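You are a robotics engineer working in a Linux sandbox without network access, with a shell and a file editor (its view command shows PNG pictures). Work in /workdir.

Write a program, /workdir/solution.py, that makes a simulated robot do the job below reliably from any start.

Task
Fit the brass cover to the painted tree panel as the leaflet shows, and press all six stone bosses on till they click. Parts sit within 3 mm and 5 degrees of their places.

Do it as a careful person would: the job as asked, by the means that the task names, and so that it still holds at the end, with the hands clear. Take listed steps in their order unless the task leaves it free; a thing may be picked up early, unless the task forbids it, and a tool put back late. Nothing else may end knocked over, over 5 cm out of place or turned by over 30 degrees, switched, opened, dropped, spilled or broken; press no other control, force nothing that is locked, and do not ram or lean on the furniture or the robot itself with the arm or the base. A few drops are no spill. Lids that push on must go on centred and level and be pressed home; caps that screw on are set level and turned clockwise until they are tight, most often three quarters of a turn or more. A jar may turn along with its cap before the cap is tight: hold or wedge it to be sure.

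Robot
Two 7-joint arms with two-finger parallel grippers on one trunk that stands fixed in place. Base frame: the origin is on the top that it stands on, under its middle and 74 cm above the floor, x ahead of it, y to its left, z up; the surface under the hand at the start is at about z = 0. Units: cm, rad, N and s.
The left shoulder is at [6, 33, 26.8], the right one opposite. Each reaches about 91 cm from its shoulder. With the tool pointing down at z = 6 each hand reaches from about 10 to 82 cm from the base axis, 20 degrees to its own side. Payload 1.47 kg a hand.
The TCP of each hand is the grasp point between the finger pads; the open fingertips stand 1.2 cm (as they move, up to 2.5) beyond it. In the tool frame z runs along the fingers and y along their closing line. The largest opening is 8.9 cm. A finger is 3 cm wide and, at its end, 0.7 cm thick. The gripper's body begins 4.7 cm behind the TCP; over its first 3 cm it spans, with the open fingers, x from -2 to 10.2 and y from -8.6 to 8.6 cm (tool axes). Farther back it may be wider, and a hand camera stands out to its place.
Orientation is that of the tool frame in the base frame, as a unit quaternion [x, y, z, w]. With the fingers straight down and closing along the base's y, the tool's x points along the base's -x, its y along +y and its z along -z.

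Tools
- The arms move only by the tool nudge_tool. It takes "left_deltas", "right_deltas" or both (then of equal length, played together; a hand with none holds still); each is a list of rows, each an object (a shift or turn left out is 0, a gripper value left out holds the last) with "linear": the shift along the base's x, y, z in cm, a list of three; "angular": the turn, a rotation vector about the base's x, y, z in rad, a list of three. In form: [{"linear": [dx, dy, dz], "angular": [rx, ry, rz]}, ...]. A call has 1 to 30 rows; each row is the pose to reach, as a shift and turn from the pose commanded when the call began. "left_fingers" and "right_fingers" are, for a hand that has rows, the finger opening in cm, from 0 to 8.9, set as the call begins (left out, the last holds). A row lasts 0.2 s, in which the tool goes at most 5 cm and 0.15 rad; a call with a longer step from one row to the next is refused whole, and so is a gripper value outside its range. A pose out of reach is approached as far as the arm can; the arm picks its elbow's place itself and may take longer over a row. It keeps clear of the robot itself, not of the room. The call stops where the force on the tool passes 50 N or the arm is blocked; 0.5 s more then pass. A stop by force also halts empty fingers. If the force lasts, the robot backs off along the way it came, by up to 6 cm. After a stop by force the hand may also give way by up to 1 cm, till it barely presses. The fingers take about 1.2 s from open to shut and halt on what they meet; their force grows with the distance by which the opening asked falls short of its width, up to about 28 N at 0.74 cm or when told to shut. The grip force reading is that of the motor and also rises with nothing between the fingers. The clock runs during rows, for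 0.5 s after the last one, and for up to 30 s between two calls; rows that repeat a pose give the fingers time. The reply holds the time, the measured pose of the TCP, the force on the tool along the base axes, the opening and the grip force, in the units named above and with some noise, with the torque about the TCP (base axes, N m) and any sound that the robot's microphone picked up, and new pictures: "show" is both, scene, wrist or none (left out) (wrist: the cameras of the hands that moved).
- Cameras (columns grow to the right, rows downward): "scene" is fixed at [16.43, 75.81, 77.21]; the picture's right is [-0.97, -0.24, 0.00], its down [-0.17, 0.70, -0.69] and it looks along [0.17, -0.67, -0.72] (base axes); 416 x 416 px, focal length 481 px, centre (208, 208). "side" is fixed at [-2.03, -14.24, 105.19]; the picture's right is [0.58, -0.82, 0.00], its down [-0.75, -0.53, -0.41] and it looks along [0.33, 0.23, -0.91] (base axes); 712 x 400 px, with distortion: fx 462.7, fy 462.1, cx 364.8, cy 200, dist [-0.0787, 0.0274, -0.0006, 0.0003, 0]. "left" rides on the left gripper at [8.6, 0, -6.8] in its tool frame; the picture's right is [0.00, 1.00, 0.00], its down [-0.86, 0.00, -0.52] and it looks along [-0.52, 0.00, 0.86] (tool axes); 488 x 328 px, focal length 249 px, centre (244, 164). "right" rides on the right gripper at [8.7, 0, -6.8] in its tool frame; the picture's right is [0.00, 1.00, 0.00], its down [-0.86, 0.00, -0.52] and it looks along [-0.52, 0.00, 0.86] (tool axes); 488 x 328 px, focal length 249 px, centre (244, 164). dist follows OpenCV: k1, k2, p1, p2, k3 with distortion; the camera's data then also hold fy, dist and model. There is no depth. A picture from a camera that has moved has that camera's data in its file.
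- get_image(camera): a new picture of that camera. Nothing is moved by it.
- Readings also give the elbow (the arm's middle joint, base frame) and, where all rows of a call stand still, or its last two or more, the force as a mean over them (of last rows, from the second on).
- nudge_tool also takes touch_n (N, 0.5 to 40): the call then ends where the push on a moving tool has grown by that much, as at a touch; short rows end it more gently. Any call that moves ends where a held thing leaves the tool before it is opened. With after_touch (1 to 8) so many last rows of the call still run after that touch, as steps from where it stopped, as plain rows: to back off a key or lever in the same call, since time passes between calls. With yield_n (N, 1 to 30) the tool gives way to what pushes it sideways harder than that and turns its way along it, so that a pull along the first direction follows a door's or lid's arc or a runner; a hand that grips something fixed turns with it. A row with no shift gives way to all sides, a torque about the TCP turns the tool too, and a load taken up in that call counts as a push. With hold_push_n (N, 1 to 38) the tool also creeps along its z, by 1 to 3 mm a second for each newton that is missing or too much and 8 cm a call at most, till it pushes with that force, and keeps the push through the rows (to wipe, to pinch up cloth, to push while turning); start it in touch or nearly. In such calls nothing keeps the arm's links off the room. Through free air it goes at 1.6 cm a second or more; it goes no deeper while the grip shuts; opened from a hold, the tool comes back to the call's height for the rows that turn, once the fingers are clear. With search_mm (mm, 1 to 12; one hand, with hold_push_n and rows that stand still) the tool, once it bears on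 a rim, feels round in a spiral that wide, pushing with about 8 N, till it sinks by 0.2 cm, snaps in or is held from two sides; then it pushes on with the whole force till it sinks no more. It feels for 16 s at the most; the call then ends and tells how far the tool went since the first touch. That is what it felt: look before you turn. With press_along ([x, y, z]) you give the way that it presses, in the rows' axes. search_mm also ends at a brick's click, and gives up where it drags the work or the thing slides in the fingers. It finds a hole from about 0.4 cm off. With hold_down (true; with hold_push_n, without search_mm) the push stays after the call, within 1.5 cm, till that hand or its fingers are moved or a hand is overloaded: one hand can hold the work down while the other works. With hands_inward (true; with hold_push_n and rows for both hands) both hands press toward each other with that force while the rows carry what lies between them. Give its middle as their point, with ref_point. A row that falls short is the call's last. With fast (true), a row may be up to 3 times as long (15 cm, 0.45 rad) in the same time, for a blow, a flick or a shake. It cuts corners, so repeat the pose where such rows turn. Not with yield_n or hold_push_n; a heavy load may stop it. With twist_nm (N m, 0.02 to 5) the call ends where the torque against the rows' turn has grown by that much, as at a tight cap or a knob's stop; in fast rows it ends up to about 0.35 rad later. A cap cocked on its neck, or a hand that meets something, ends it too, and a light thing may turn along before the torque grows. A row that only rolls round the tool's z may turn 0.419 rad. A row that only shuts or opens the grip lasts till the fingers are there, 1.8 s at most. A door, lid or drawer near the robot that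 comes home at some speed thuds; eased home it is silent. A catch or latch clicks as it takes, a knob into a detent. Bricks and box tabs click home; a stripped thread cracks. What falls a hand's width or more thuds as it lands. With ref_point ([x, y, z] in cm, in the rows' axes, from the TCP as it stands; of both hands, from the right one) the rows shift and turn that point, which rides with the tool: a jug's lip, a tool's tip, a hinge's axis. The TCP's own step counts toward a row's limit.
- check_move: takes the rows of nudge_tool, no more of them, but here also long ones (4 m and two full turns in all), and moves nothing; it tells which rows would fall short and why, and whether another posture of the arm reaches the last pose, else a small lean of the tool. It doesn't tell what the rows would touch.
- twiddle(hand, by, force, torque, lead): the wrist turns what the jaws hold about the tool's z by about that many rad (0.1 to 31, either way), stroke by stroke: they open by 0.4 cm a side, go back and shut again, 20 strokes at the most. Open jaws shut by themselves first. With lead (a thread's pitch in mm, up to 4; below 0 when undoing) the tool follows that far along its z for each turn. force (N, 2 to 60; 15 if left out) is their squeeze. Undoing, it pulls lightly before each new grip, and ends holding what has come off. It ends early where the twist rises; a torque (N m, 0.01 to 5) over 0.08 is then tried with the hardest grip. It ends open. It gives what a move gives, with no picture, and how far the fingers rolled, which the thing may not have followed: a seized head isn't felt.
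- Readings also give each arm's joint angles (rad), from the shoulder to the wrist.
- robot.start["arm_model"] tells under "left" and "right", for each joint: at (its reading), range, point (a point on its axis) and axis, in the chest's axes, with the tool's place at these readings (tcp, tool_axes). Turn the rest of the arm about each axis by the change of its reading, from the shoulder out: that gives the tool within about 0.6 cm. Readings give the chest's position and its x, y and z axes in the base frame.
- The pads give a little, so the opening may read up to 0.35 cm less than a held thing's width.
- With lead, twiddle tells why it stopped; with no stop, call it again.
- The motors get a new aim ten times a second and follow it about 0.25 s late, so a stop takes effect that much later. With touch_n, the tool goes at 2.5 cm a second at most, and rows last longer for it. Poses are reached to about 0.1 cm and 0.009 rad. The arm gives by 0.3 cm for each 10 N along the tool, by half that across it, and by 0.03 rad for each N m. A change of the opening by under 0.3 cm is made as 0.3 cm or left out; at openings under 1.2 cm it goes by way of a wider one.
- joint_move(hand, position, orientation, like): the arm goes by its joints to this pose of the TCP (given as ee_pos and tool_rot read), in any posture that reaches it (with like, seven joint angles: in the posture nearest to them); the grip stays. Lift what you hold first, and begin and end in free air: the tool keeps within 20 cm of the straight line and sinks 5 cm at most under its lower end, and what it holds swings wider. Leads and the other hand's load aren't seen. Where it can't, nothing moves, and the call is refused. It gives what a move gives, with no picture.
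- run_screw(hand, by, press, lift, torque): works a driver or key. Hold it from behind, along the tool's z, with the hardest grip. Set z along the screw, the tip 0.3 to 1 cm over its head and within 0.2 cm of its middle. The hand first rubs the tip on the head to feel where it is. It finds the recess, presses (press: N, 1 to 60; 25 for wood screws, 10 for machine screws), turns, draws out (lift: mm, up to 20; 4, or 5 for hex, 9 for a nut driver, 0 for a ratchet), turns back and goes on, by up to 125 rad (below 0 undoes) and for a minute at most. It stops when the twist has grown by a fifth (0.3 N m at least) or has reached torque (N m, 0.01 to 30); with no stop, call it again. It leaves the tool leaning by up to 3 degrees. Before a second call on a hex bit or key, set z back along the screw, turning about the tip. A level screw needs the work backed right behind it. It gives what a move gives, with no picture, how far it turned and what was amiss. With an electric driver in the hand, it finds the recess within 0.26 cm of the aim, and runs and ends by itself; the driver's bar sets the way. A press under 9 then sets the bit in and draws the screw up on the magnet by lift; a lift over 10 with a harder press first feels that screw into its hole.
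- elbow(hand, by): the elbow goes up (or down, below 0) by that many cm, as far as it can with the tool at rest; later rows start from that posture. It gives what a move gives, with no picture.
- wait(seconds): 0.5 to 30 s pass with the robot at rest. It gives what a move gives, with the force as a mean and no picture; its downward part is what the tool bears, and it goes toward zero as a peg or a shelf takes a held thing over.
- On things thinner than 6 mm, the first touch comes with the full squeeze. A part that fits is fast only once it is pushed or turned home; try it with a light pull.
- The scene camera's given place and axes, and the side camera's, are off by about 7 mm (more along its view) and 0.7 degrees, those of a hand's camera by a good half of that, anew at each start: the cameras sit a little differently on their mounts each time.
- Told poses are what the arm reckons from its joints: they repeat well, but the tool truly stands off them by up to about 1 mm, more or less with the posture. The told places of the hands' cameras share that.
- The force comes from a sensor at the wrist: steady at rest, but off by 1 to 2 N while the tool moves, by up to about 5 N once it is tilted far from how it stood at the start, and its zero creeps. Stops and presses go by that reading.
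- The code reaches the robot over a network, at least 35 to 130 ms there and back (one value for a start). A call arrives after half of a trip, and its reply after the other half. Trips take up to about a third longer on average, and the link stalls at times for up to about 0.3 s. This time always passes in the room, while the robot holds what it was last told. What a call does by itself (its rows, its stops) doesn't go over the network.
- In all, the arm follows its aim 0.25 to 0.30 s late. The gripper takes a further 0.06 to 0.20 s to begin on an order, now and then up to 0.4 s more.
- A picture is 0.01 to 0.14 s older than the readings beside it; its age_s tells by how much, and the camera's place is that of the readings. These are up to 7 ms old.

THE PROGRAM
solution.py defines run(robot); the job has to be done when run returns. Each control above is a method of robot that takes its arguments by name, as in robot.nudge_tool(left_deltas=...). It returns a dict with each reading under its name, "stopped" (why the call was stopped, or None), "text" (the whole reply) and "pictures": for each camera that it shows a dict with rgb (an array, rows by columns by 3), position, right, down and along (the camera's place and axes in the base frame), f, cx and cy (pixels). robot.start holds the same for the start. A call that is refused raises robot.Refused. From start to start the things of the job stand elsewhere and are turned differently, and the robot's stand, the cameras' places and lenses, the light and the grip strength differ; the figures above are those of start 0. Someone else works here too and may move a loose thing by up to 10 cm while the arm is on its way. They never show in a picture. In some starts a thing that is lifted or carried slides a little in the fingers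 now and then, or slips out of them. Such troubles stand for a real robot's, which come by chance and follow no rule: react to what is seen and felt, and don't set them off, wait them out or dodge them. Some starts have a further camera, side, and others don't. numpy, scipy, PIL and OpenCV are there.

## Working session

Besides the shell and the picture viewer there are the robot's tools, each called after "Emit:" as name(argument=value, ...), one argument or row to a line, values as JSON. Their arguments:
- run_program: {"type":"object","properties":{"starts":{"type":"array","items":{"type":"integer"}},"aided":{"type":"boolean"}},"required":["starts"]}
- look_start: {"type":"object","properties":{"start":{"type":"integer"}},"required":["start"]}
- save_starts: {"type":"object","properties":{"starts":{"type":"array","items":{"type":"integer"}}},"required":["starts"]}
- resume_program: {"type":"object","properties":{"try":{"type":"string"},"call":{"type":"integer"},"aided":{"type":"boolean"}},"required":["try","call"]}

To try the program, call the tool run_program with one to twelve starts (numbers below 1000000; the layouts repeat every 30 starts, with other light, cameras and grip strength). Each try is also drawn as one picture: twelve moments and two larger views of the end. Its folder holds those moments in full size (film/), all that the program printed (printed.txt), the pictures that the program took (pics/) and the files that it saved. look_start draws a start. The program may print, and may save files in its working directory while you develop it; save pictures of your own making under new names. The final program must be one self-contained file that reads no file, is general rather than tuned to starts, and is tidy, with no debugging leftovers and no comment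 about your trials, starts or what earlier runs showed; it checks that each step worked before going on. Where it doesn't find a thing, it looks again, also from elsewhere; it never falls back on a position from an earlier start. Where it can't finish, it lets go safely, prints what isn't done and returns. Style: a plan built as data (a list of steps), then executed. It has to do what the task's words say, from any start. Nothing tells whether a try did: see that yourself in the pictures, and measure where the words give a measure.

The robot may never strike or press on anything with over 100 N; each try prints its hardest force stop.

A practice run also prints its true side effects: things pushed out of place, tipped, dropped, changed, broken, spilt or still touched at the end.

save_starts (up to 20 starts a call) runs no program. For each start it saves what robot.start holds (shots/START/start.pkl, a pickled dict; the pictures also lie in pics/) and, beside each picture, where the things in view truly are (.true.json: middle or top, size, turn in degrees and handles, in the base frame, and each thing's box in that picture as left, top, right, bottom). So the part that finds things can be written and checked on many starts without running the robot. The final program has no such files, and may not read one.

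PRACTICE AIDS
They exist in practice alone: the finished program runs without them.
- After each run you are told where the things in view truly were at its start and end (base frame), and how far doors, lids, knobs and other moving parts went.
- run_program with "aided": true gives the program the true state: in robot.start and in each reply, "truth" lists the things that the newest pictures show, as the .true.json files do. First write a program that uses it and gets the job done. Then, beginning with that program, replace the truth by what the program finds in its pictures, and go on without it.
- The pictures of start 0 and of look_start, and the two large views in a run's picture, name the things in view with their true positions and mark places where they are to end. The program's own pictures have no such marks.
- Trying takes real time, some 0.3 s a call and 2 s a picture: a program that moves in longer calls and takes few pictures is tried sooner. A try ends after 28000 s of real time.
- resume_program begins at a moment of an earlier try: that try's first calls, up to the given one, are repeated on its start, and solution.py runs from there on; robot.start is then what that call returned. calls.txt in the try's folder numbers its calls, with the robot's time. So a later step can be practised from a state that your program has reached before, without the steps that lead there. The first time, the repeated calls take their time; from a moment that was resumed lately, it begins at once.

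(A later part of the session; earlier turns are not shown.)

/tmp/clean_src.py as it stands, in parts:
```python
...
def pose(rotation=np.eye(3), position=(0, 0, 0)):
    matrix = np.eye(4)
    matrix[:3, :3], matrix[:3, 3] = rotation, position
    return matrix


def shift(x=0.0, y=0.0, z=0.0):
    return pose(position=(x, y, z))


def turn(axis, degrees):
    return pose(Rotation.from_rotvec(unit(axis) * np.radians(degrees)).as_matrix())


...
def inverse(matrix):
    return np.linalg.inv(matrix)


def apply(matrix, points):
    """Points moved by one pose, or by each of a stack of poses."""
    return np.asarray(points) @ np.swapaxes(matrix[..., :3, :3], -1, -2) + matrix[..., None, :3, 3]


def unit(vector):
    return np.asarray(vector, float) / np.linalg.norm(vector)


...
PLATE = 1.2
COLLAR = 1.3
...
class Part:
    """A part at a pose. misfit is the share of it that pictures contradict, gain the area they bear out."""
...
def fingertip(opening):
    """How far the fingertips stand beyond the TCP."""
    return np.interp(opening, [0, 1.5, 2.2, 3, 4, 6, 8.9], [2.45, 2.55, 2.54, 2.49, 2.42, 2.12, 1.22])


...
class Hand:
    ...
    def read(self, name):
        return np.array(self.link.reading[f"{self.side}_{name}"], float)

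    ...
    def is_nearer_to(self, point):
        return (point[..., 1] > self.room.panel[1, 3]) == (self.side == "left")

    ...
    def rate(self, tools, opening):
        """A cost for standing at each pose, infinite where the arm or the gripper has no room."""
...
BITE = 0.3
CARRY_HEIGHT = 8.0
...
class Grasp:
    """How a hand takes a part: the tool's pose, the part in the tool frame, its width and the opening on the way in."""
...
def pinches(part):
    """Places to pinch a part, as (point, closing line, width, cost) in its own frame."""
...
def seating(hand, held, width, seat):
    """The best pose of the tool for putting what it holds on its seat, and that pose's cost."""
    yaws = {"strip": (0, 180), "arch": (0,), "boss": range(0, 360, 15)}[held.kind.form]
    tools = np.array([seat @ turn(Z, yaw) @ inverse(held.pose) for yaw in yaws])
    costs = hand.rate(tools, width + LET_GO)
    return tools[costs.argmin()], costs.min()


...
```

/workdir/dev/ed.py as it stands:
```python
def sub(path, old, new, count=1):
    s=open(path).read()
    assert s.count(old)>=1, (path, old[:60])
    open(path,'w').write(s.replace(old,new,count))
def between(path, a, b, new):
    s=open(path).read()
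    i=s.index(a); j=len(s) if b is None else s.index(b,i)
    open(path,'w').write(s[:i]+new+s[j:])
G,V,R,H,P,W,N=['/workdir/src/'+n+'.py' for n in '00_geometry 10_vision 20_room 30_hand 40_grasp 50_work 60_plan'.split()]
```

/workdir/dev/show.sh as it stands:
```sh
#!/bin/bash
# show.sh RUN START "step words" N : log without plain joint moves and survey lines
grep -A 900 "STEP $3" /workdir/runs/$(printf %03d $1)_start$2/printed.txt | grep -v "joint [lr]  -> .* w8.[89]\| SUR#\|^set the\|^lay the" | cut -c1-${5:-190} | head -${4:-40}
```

```bash
cd /workdir && python3 - <<'E'
exec(open('dev/ed.py').read())
between(P,'def pinches(','def seating(','''def pinches(part):
    """Ways to pinch a part: its widths, each with the places as (point, closing line, cost) in the part's frame."""
    kind, up = part.kind, part.pose[2, :3]
    if kind.form == "strip":
        line, width = (Y, 2.4) if abs(up[2]) > 0.7 else (Z, PLATE)
        return [(width, [(along * X, sense * line, 0.15 * abs(along))
                         for along in (0, 1.8, -1.8, 3.5, -3.5, 5.5, -5.5) for sense in (1, -1)])]
    if kind.form == "arch":
        radials = [(turn(Z, angle)[:3, 0], abs(angle) / 10) for angle in range(-45, 46, 15)]
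        return [(1.85, [(3.45 * radial, sense * radial, cost) for radial, cost in radials for sense in (1, -1)])]
    across = np.cross(Z, up) if np.hypot(*up[:2]) > 0.01 else X
    lines = [turn(Z, angle)[:3, :3] @ unit(across) for angle in range(0, 360, 15)]
    sides = [(np.zeros(3), line, 10 * abs(line @ up)) for line in lines if abs(line @ up) < 0.45]
    ends = [(0.3 * Z, sense * Z, 4) for sense in (1, -1)]
    return [(2 * kind.half_length, sides)] + [(COLLAR + 0.6, ends)] * bool(abs(up[2]) < 0.2)


def grasps_of(part, hand, leans, spots):
    """The hand's feasible grasps, with the tool at such leans (pitch, roll) and the pinch at such spots of the pads.

    Pads that come down rolled turn the part along with them as they close.
    """
    for width, places in pinches(part):
        options = []
        for (point, line, cost), (pitch, roll), (aside, bite) in itertools.product(places, leans, spots):
            line = part.pose[:3, :3] @ line
            down = unit(line * line[2] - Z)
            frame = pose(np.column_stack([np.cross(line, down), line, down]), apply(part.pose, [point])[0])
            pads = turn(Y, pitch) @ shift(-aside, 0, bite - fingertip(width))
            cost += abs(pitch) / 40 + abs(roll) / 4 + abs(aside) * min(part.kind.half_length, 4) + 4 * max(BITE - bite, 0)
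            options.append((frame @ turn(X, roll) @ pads, Part(part.kind, inverse(frame @ pads) @ part.pose), cost))
        tools, gaps = np.array([tool for tool, _, _ in options]), (1.8, 1.0, 0.6)
        ratings = np.array([hand.rate(tools, width + gap) + extra for gap, extra in zip(gaps, (0, 1.5, 4))])
        ratings += 2.5 * (not hand.is_nearer_to(part.pose[:3, 3]))
        usable = np.isfinite(ratings).any(0)
        ratings[:, usable] += 0.1 * hand.rate(shift(z=CARRY_HEIGHT) @ tools[usable], width + gaps[0])
        for (tool, held, cost), rating in zip(options, ratings.T):
            if np.isfinite(rating.min()):
                yield Grasp(hand, part, tool, held, width, width + gaps[rating.argmin()], cost + rating.min())


''')
E
dev/show.sh 16 12 "set the bottom right red" 200 | grep -v "'left_fingers': 8.9\|'right_fingers': 8.9\|joint \|nudge [lr]  ->" | head -50
```

```text
STEP set the bottom right red stone boss t453
 REC#42 red stone boss v79 [11.04 20.3   1.14] yaw 17.9 tilt 83.5 misfit 0.045 gain 1.26 TRUE [-0.13 -0.07  0.03] red sto yaw 84.0 tilt 86
 FREE ('[26.13  7.25  4.42] yaw -80.0 tilt 160.0', '[26.    8.    2.32] yaw 103.4 tilt 28.5') 7.8
PICK left red stone boss tool [12.32 20.16  2.96] yaw 173.6 tilt 145.0 held [ 0.   -0.    2.23] yaw 175.6 tilt 131.5 open 3.7 cost 4.4
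   .301 t475 nudge l {'left_fingers': 3.7} -> [34.32, 56.79, 41.95] F[-0.3, 0.3, 0.3] w3.67 
 FIT#43 red stone boss [82] [10.85 20.12  1.14] yaw 17.9 tilt 83.5 moved [-0.03 -0.21 -0.17] [ 0. -0. -0.] misfit 0.020 gain 0.94
   .306 t484 nudge l {'touch_n': 6} -> [12.18, 19.91, 3.02] F[-0.7, 0.1, 0.3] w3.67 
   .307 t485 nudge l {'left_fingers': 0.0} -> [12.18, 19.92, 3.02] F[-0.9, 0.2, 0.2] w2.27 
SETBACK the fingers did not close on the red stone boss
   .308 t486 nudge l {'left_fingers': 3.07} -> [12.18, 19.92, 3.01] F[-0.9, 0.2, 0.2] w3.08 
 REC#48 red stone boss v101 [11.08 20.03  1.17] yaw 6.0 tilt 84.7 misfit 0.049 gain 1.23 TRUE [-0.17 -0.   -0.09] red sto yaw 84.0 tilt 90
 FREE ('[27.6   8.    4.23] yaw -0.0 tilt 165.0', '[26.    8.    2.14] yaw 166.0 tilt 9.5') 4.9
PICK left red stone boss tool [12.64 19.36  3.18] yaw -160.9 tilt 118.9 held [-1.    0.    2.43] yaw -164.9 tilt 155.5 open 2.9 cost 11.2
   .359 t558 nudge l {'left_fingers': 2.9} -> [34.36, 56.77, 41.96] F[-0.2, 0.2, 0.2] w2.87 
 FIT#49 red stone boss [104] [10.92 19.81  1.17] yaw 6.0 tilt 84.7 moved [-0.02 -0.24 -0.14] [-0.  0.  0.] misfit 0.021 gain 0.64
   .364 t566 nudge l {'touch_n': 6} -> [12.53, 19.06, 3.21] F[-0.6, 0.0, 0.7] w2.87 
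   .365 t568 nudge l {'left_fingers': 0.0} -> [12.53, 19.06, 3.21] F[-0.8, 0.0, 0.4] w2.27 
SETBACK the fingers did not close on the red stone boss
   .366 t569 nudge l {'left_fingers': 3.07} -> [12.53, 19.06, 3.21] F[-0.5, -0.1, 0.4] w3.11 
 REC#54 red stone boss v123 [11.02 19.91  1.06] yaw 5.1 tilt 85.0 misfit 0.042 gain 1.26 TRUE [-0.1  -0.08  0.01] red sto yaw 83.0 tilt 90
 FREE ('[28.8   8.08  4.34] yaw 40.0 tilt 145.0', '[30.5   9.5   2.92] yaw 24.1 tilt 29.8') 13.4
PICK left red stone boss tool [10.84 19.25  3.6 ] yaw -0.4 tilt 155.2 held [1.   0.   2.43] yaw 30.2 tilt 115.2 open 3.7 cost 8.3
   .417 t645 nudge l {'left_fingers': 3.7} -> [34.36, 56.76, 41.99] F[-0.6, 0.0, 0.1] w3.67 
 FIT#55 red stone boss [126] [10.82 19.76  1.06] yaw 5.1 tilt 85.0 moved [-0.02 -0.17 -0.17] [-0. -0. -0.] misfit 0.019 gain 1.45
   .422 t652 nudge l {'touch_n': 6} -> [10.69, 19.12, 3.65] F[-0.5, 0.0, 0.5] w3.67 
   .423 t654 nudge l {'left_fingers': 0.0} -> [10.69, 19.11, 3.65] F[-0.3, 0.0, 0.9] w2.27 
SETBACK the fingers did not close on the red stone boss
   .424 t655 nudge l {'left_fingers': 3.07} -> [10.69, 19.12, 3.64] F[-0.5, 0.0, 0.7] w3.08 
 REC#60 red stone boss v145 [11.06 19.83  1.15] yaw -8.1 tilt 84.3 misfit 0.046 gain 1.25 TRUE [-0.15  0.01 -0.08] red sto yaw 83.0 tilt 90
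 FREE ('[26.8   9.38  4.28] yaw 60.0 tilt 165.0', '[26.    8.    2.19] yaw -135.9 tilt 19.1') 5.8
PICK right red stone boss tool [12.21 19.1   3.41] yaw -169.2 tilt 128.4 held [-1.    0.    2.43] yaw -162.0 tilt 145.9 open 3.7 cost 10.9
   .474 t727 nudge r {'right_fingers': 3.7} -> [23.67, 12.46, 8.53] F[-0.5, -0.4, 0.0] w3.74 
 FIT#61 red stone boss [148] [11.09 19.84  1.15] yaw -8.1 tilt 84.3 moved [0.   0.02 0.02] [-0.  0. -0.] misfit 0.034 gain 0.99
   .478 t733 nudge r {'touch_n': 6} -> [12.09, 19.02, 3.44] F[-0.3, -0.9, 0.0] w3.74 
   .479 t734 nudge r {'right_fingers': 0.0} -> [12.09, 19.02, 3.46] F[-0.2, -0.4, 0.4] w2.27 
SETBACK the fingers did not close on the red stone boss
   .480 t736 nudge r {'right_fingers': 3.07} -> [12.09, 19.01, 3.45] F[-0.2, -0.5, 0.1] w3.08 
 REC#66 red stone boss v166 [11.05 19.83  1.14] yaw -36.5 tilt 84.2 misfit 0.051 gain 1.24 TRUE [-0.13  0.01 -0.07] red sto yaw 83.0 tilt 90
 FREE ('[29.28  9.43  4.28] yaw -80.0 tilt 165.0', '[29.   11.    2.19] yaw 80.9 tilt 19.0') 6.8
PICK left red stone boss tool [12.19 19.09  3.4 ] yaw -169.6 tilt 128.4 held [-1.    0.    2.43] yaw -158.5 tilt 146.0 open 3.7 cost 15.0
   .532 t814 nudge l {'left_fingers': 3.7} -> [34.32, 56.8, 41.98] F[-1.1, 0.0, 0.2] w3.67 
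 FIT#67 red stone boss [169] [10.85 19.63  1.14] yaw -36.5 tilt 84.2 moved [-0.   -0.22 -0.16] [ 0. -0. -0.] misfit 0.028 gain 0.88
   .537 t822 nudge l {'touch_n': 6} -> [11.94, 18.88, 3.37] F[-1.0, -0.5, 0.2] w3.67 
   .538 t824 nudge l {'left_fingers': 0.0} -> [12.0, 18.87, 3.38] F[-1.0, -0.1, 0.4] w2.27 
SETBACK the fingers did not close on the red stone boss
   .539 t825 nudge l {'left_fingers': 3.07} -> [12.0, 18.87, 3.37] F[-1.0, -0.4, 0.1] w3.08 
 REC#72 red stone boss v188 [11.03 19.7   1.14] yaw -26.2 tilt 84.5 misfit 0.053 gain 1.22 TRUE [-0.12 -0.06 -0.06] red sto yaw 83.0 tilt 90
 FREE ('[26.8   9.38  4.23] yaw 60.0 tilt 165.0', '[26.    8.    2.14] yaw -137.0 tilt 9.3') 4.8
PICK right red stone boss tool [12.57 18.99  3.15] yaw -162.3 tilt 118.9 held [-1.   -0.    2.43] yaw -161.6 tilt 155.7 open 2.9 cost 16.4
   .587 t894 nudge r {'right_fingers': 2.9} -> [23.62, 12.29, 8.49] F[0.0, -0.4, -0.5] w2.90 
```

```bash
cd /workdir && dev/show.sh 16 22 "set the top right red" 75 | grep -v "'left_fingers': 8.9\|'right_fingers': 8.9\|joint "; grep -B14 "SETBACK the fingers did not close on the long" runs/016_start22/printed.txt | cut -c1-200;  grep -B8 "SETBACK the fingers met" runs/016_start29/printed.txt | cut -c1-200; grep -B8 "SETBACK the left hand finds" runs/016_start29/printed.txt | cut -c1-200
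```

```text
STEP set the top right red stone boss t448
 REC#47 red stone boss v85 [28.42 34.88  1.85] yaw 0.0 tilt 0.0 misfit 0.025 gain 1.68 TRUE [0.18 0.12 0.06] red sto yaw -123.0 tilt 0
 FREE ('[36.57 15.12  4.13] yaw -80.0 tilt 170.0', '[36.5  15.5   1.93] yaw -95.0 tilt 0.0') 3.1
PICK left red stone boss tool [28.79 34.98  4.05] yaw 15.0 tilt 170.0 held [ 0.   -0.    2.23] yaw 15.2 tilt 170.0 open 4.1 cost 2.1
   .286 t463 nudge l {'left_fingers': 4.1} -> [25.98, 33.55, 14.24] F[0.2, -0.4, 0.5] w4.05 
 FIT#48 red stone boss [88] [28.39 34.91  1.85] yaw 0.0 tilt 0.0 moved [-0.02  0.03  0.  ] [0. 0. 0.] misfit 0.016 gain 1.41
   .289 t465 nudge l  -> [28.69, 35.04, 6.53] F[0.2, -0.2, 0.3] w4.05 
   .290 t467 nudge l {'touch_n': 6} -> [28.75, 35.04, 4.01] F[0.4, -0.4, 0.4] w4.05 
   .291 t468 nudge l {'left_fingers': 0.0} -> [28.75, 35.04, 4.02] F[0.2, -0.3, 0.7] w2.28 
   .292 t470 nudge l  -> [28.79, 35.03, 10.84] F[0.1, -0.2, 0.1] w2.28 
 FIT#49 red stone boss [89] [28.43 34.89  8.67] yaw 0.1 tilt 0.2 moved [-0.   -0.04  0.  ] [ 0. -0. -0.] misfit 0.004 gain 0.97
 HOLD red stone boss v89 () changed [-0.01  0.04  0.  ] tilt 0.2 ERR(tool) [ 0.18 -0.06 -0.07] red sto yaw -123.0 tilt 0
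 FREE ('[36.6  15.12  4.13] yaw -80.0 tilt 170.0', '[36.5  15.5   1.96] yaw -95.0 tilt 0.0') 3.3
   .295 t475 nudge l  -> [36.62, 15.11, 6.62] F[0.0, 0.0, -0.1] w2.28 
   .296 t478 nudge l {'touch_n': 3} -> [36.6, 15.1, 4.12] F[0.0, -0.2, 0.0] w2.28 
   .297 t479 nudge l {'left_fingers': 3.1} -> [36.6, 15.11, 4.12] F[0.0, -0.2, 0.3] w3.08 
   .298 t481 nudge l  -> [36.67, 14.67, 6.66] F[0.0, -0.1, 0.5] w3.08 
   .299 t482 nudge l  -> [36.66, 14.64, 11.58] F[0.0, 0.0, 0.1] w3.08 
 REC#50 red stone boss v90 [18.28 29.76  1.85] yaw 0.0 tilt 0.0 misfit 0.072 gain 1.35 TRUE [ 0.12 -0.16  0.06] red sto yaw 23.0 tilt 0
 FREE ('[32.87 20.41  4.07] yaw 60.0 tilt 125.0', '[33.5  21.5   1.97] yaw -104.9 tilt 5.0') 4.8
PICK right red stone boss tool [19.66 29.39  3.83] yaw 165.0 tilt 120.0 held [-1.    0.    2.23] yaw 151.8 tilt 120.0 open 4.1 cost 6.9
   .310 t501 nudge r {'right_fingers': 4.1} -> [31.04, 22.35, 9.26] F[0.7, 1.2, -0.2] w4.11 
 FIT#51 red stone boss [93] [18.24 29.71  1.85] yaw 0.0 tilt 0.0 moved [-0.04 -0.06  0.  ] [0. 0. 0.] misfit 0.036 gain 1.66
   .313 t504 nudge r  -> [19.68, 29.27, 6.27] F[0.9, 1.3, -0.2] w4.11 
   .314 t506 nudge r {'touch_n': 6} -> [19.72, 29.31, 3.86] F[0.6, 1.4, 0.0] w4.11 
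   .315 t507 nudge r {'right_fingers': 0.0} -> [19.73, 29.31, 3.87] F[0.6, 1.5, 0.4] w2.28 
   .316 t509 nudge r  -> [19.68, 29.29, 10.64] F[0.4, 1.1, -0.5] w2.28 
 FIT#52 red stone boss [94] [18.21 29.66  8.61] yaw -0.2 tilt 0.2 moved [ 0.01 -0.08 -0.01] [ 0.  0. -0.] misfit 0.021 gain 1.48
 HOLD red stone boss v94 () changed [-0.02 -0.08 -0.02] tilt 0.2 ERR(tool) [-0.05 -0.04 -0.09] red sto yaw 23.0 tilt 0
 FREE ('[32.85 20.22  3.96] yaw 60.0 tilt 120.0', '[33.5  21.5   1.93] yaw -105.0 tilt 0.0') 4.5
SETBACK joint_move was refused: it found no way there; nothing moved
   REFUSED joint_move {'position': [32.96, 20.23, 9.96], 'like': [1.19, 0.6, -0.05, 2.37, 0.1, -0.87, 0.01]}
SETBACK joint_move was refused: it found no way there; nothing moved
   REFUSED joint_move {'position': [32.96, 20.23, 9.96], 'like': [1.19, 0.6, -0.05, 2.37, 0.1, -0.87, 0.01]}
SETBACK joint_move was refused: it found no way there; nothing moved
   REFUSED joint_move {'position': [29.85, 20.22, 21.96], 'like': [1.29, 0.2, -0.03, 2.46, 0.35, -0.58, -0.18]}
   .325 t520 nudge r  -> [33.0, 20.25, 6.48] F[0.2, 1.6, -0.2] w2.28 
   .326 t523 nudge r {'touch_n': 3} -> [32.94, 20.23, 4.29] F[0.3, 1.6, 0.8] w2.28 stopped in row 11 (right hand): the force on the tool changed by as mu
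   .327 t524 nudge r {'right_fingers': 3.1} -> [32.94, 20.23, 4.27] F[0.3, 1.6, 0.1] w3.16 
   .328 t525 nudge r  -> [31.83, 18.38, 5.52] F[0.4, 1.4, 0.2] w3.16 
   .329 t527 nudge r  -> [31.85, 18.35, 10.53] F[0.2, 1.4, 0.1] w3.16 
 REC#53 red stone boss v95 [18.66 23.85  1.85] yaw 0.0 tilt 0.0 misfit 0.032 gain 1.66 TRUE [ 0.24 -0.05  0.06] red sto yaw 50.0 tilt 0
 FREE ('[35.03 17.17  4.29] yaw -100.0 tilt 160.0', '[35.   17.    1.85] yaw -55.0 tilt 0.0') 2.8
PICK left red stone boss tool [18.53 23.97  4.29] yaw -45.0 tilt 160.0 held [1.   0.   2.23] yaw -46.8 tilt 160.0 open 4.1 cost 3.6
   .340 t545 nudge l {'left_fingers': 4.1} -> [16.3, 25.34, 14.18] F[0.0, -0.1, 0.2] w4.05 
 FIT#54 red stone boss [98] [18.69 23.89  1.85] yaw 0.0 tilt 0.0 moved [0.04 0.04 0.  ] [0. 0. 0.] misfit 0.014 gain 1.45
   .343 t548 nudge l  -> [18.54, 24.07, 6.75] F[-0.1, 0.1, 0.5] w4.05 
   .344 t550 nudge l {'touch_n': 6} -> [18.57, 24.02, 4.29] F[-0.1, -0.1, 0.2] w4.05 
   .345 t552 nudge l {'left_fingers': 0.0} -> [18.57, 24.02, 4.29] F[0.0, 0.0, 0.3] w2.28 
   .346 t553 nudge l  -> [18.51, 24.03, 11.15] F[-0.1, -0.2, 0.3] w2.28 
 FIT#55 red stone boss [99] [18.65 23.9   8.71] yaw 0.1 tilt 0.3 moved [0. 0. 0.] [ 0. -0. -0.] misfit 1.000 gain 0.00
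 HOLD red stone boss v99 () changed [0. 0. 0.] tilt 0.3 ERR(tool) [ 0.17 -0.03 -0.06] red sto yaw 50.0 tilt 0
 FREE ('[35.03 17.18  4.29] yaw -100.0 tilt 160.0', '[35.   17.    1.85] yaw -55.0 tilt 0.0') 2.8
   .349 t557 nudge l  -> [34.96, 17.2, 6.76] F[-0.3, -0.1, 0.1] w2.28 
   .350 t559 nudge l {'touch_n': 3} -> [34.95, 17.19, 5.48] F[-0.1, -0.1, -0.1] w2.28 stopped in row 7 (left hand): the force on the tool changed by as much
SETBACK the place for the red stone boss is not free
   .351 t560 nudge l  -> [34.97, 17.18, 11.57] F[0.0, -0.1, -0.4] w2.28 
 FREE ('[37.97 15.32  4.29] yaw 80.0 tilt 160.0', '[38.   15.5   1.85] yaw 125.0 tilt 0.0') 2.4
 SUR#7 red stone boss v13 [18.74 23.94  1.85] yaw 0.0 tilt 0.0 misfit 0.098 gain 0.62
 SUR#8 red stone boss v13 [18.26 29.75  1.85] yaw 0.0 tilt 0.0 misfit 0.110 gain 0.46
 SUR#9 green stone boss v13 [46.78 25.25  0.65] yaw 0.0 tilt 0.0 misfit 0.163 gain 0.62
 SUR#10 green stone boss v13 [30.82 13.25  1.85] yaw 0.0 tilt 0.0 misfit 0.101 gain 0.94
   .74 t122 joint l  -> [38.33, 31.14, 18.99] F[0.2, -0.1, 0.1] w8.87 
   .76 t124 joint l  -> [32.11, 14.11, 19.02] F[0.2, -0.2, -0.2] w8.87 
 REC#11 long brass strip v30 [32.74 23.55  1.8 ] yaw -0.4 tilt 0.0 misfit 0.008 gain 1.22 TRUE [ 0.16 -0.05  0.  ] long br yaw 0.0 tilt 0
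PICK left long brass strip tool [34.54 23.54  4.03] yaw -0.4 tilt 180.0 held [-1.8   0.    2.23] yaw 0.0 tilt 180.0 open 4.2 cost 1.3
   .78 t127 nudge l {'left_fingers': 4.2} -> [32.1, 14.09, 19.02] F[0.1, 0.0, -0.1] w4.20 
   .79 t128 joint l  -> [34.53, 23.62, 10.16] F[-0.2, -0.1, -0.4] w4.20 
 FIT#12 long brass strip [32] [32.8  23.49  1.8 ] yaw -0.3 tilt 0.0 moved [ 0.06 -0.06  0.  ] [0. 0. 0.] misfit 0.003 gain 0.98
   .81 t130 nudge l  -> [34.6, 23.43, 6.54] F[0.2, -0.2, 0.0] w4.20 
   .82 t132 nudge l {'touch_n': 6} -> [34.67, 23.47, 4.11] F[0.1, -0.1, 0.1] w4.20 
   .83 t133 nudge l {'left_fingers': 0.0} -> [34.63, 23.45, 4.1] F[0.2, 0.0, -0.2] w0.00 
SETBACK the fingers did not close on the long brass strip
 FREE ('[35.5   9.5   4.23] yaw 180.0 tilt 180.0', '[29.   9.5  1.8] yaw 0.0 tilt 0.0') 2.1
PICK left long brass strip tool [13.44  5.47  3.01] yaw -87.4 tilt 174.0 held [6.5  0.   2.43] yaw 180.0 tilt 180.0 open 3.4 cost 15.2
   .143 t243 nudge l {'left_fingers': 3.4} -> [16.57, -10.11, 17.85] F[0.1, 0.2, 0.0] w3.39 
   .144 t247 joint l  -> [17.49, 5.44, 14.46] F[0.0, -0.1, 0.0] w3.39 
   .145 t248 joint l  -> [13.44, 5.42, 10.46] F[0.3, 0.3, 0.1] w3.39 
 FIT#29 long brass strip [59] [13.59 -0.99  0.6 ] yaw 92.7 tilt 0.0 moved [ 0.04 -0.12  0.  ] [0.  0.  0.2] misfit 0.008 gain 0.68
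   .147 t250 nudge l  -> [13.51, 5.59, 5.43] F[0.1, 0.1, -0.3] w3.39 
   .148 t253 nudge l {'touch_n': 6} -> [13.62, 5.4, 3.17] F[0.0, 0.2, 0.5] w3.39 stopped in row 7 (left hand): the force on the tool changed by as much
SETBACK the fingers met something on the way to the long brass strip
   .608 t1021 joint l  -> [44.06, 28.02, 12.45] F[0.1, -0.1, 0.3] w8.89 
   .610 t1023 joint l  -> [57.66, 28.04, 12.53] F[-0.3, 0.0, 0.4] w8.89 
   .612 t1025 joint l  -> [54.61, 27.99, 16.52] F[-0.7, -0.2, -0.2] w8.89 
   .613 t1026 joint l  -> [50.81, 21.69, 12.48] F[-0.4, 0.0, 0.1] w8.89 
 REC#100 red stone boss v205 [50.98 27.52  1.27] yaw 17.6 tilt 91.3 misfit 0.033 gain 1.17 TRUE [ 0.01 -0.17 -0.16] red sto yaw -82.0 tilt 90
 FREE ('[39.18 16.49  4.23] yaw 40.0 tilt 165.0', '[38.   15.5   2.33] yaw -140.2 tilt 26.3') 8.0
PICK left red stone boss tool [49.92 27.35  3.47] yaw 9.0 tilt 130.0 held [-1.    0.    2.23] yaw -179.7 tilt 138.7 open 3.7 cost 5.7
   .615 t1030 nudge l {'left_fingers': 3.7} -> [50.81, 21.69, 12.48] F[-0.4, 0.1, 0.3] w3.67 
SETBACK the left hand finds no clear way
```

```bash
cd /workdir && wc -l src/* && cat build.sh
```

```text
  241 src/00_geometry.py
  339 src/10_vision.py
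  324 src/20_room.py
  231 src/30_hand.py
  162 src/40_grasp.py
  346 src/50_work.py
   48 src/60_plan.py
 1691 total
#!/bin/bash
cd /workdir
cat src/*.py > solution.py
if [ -n "$1" ]; then cat dev/debug.py >> solution.py; fi
if [ -n "$2" ]; then cat dev/$2.py >> solution.py; fi
python3 -m py_compile solution.py && wc -l solution.py
```

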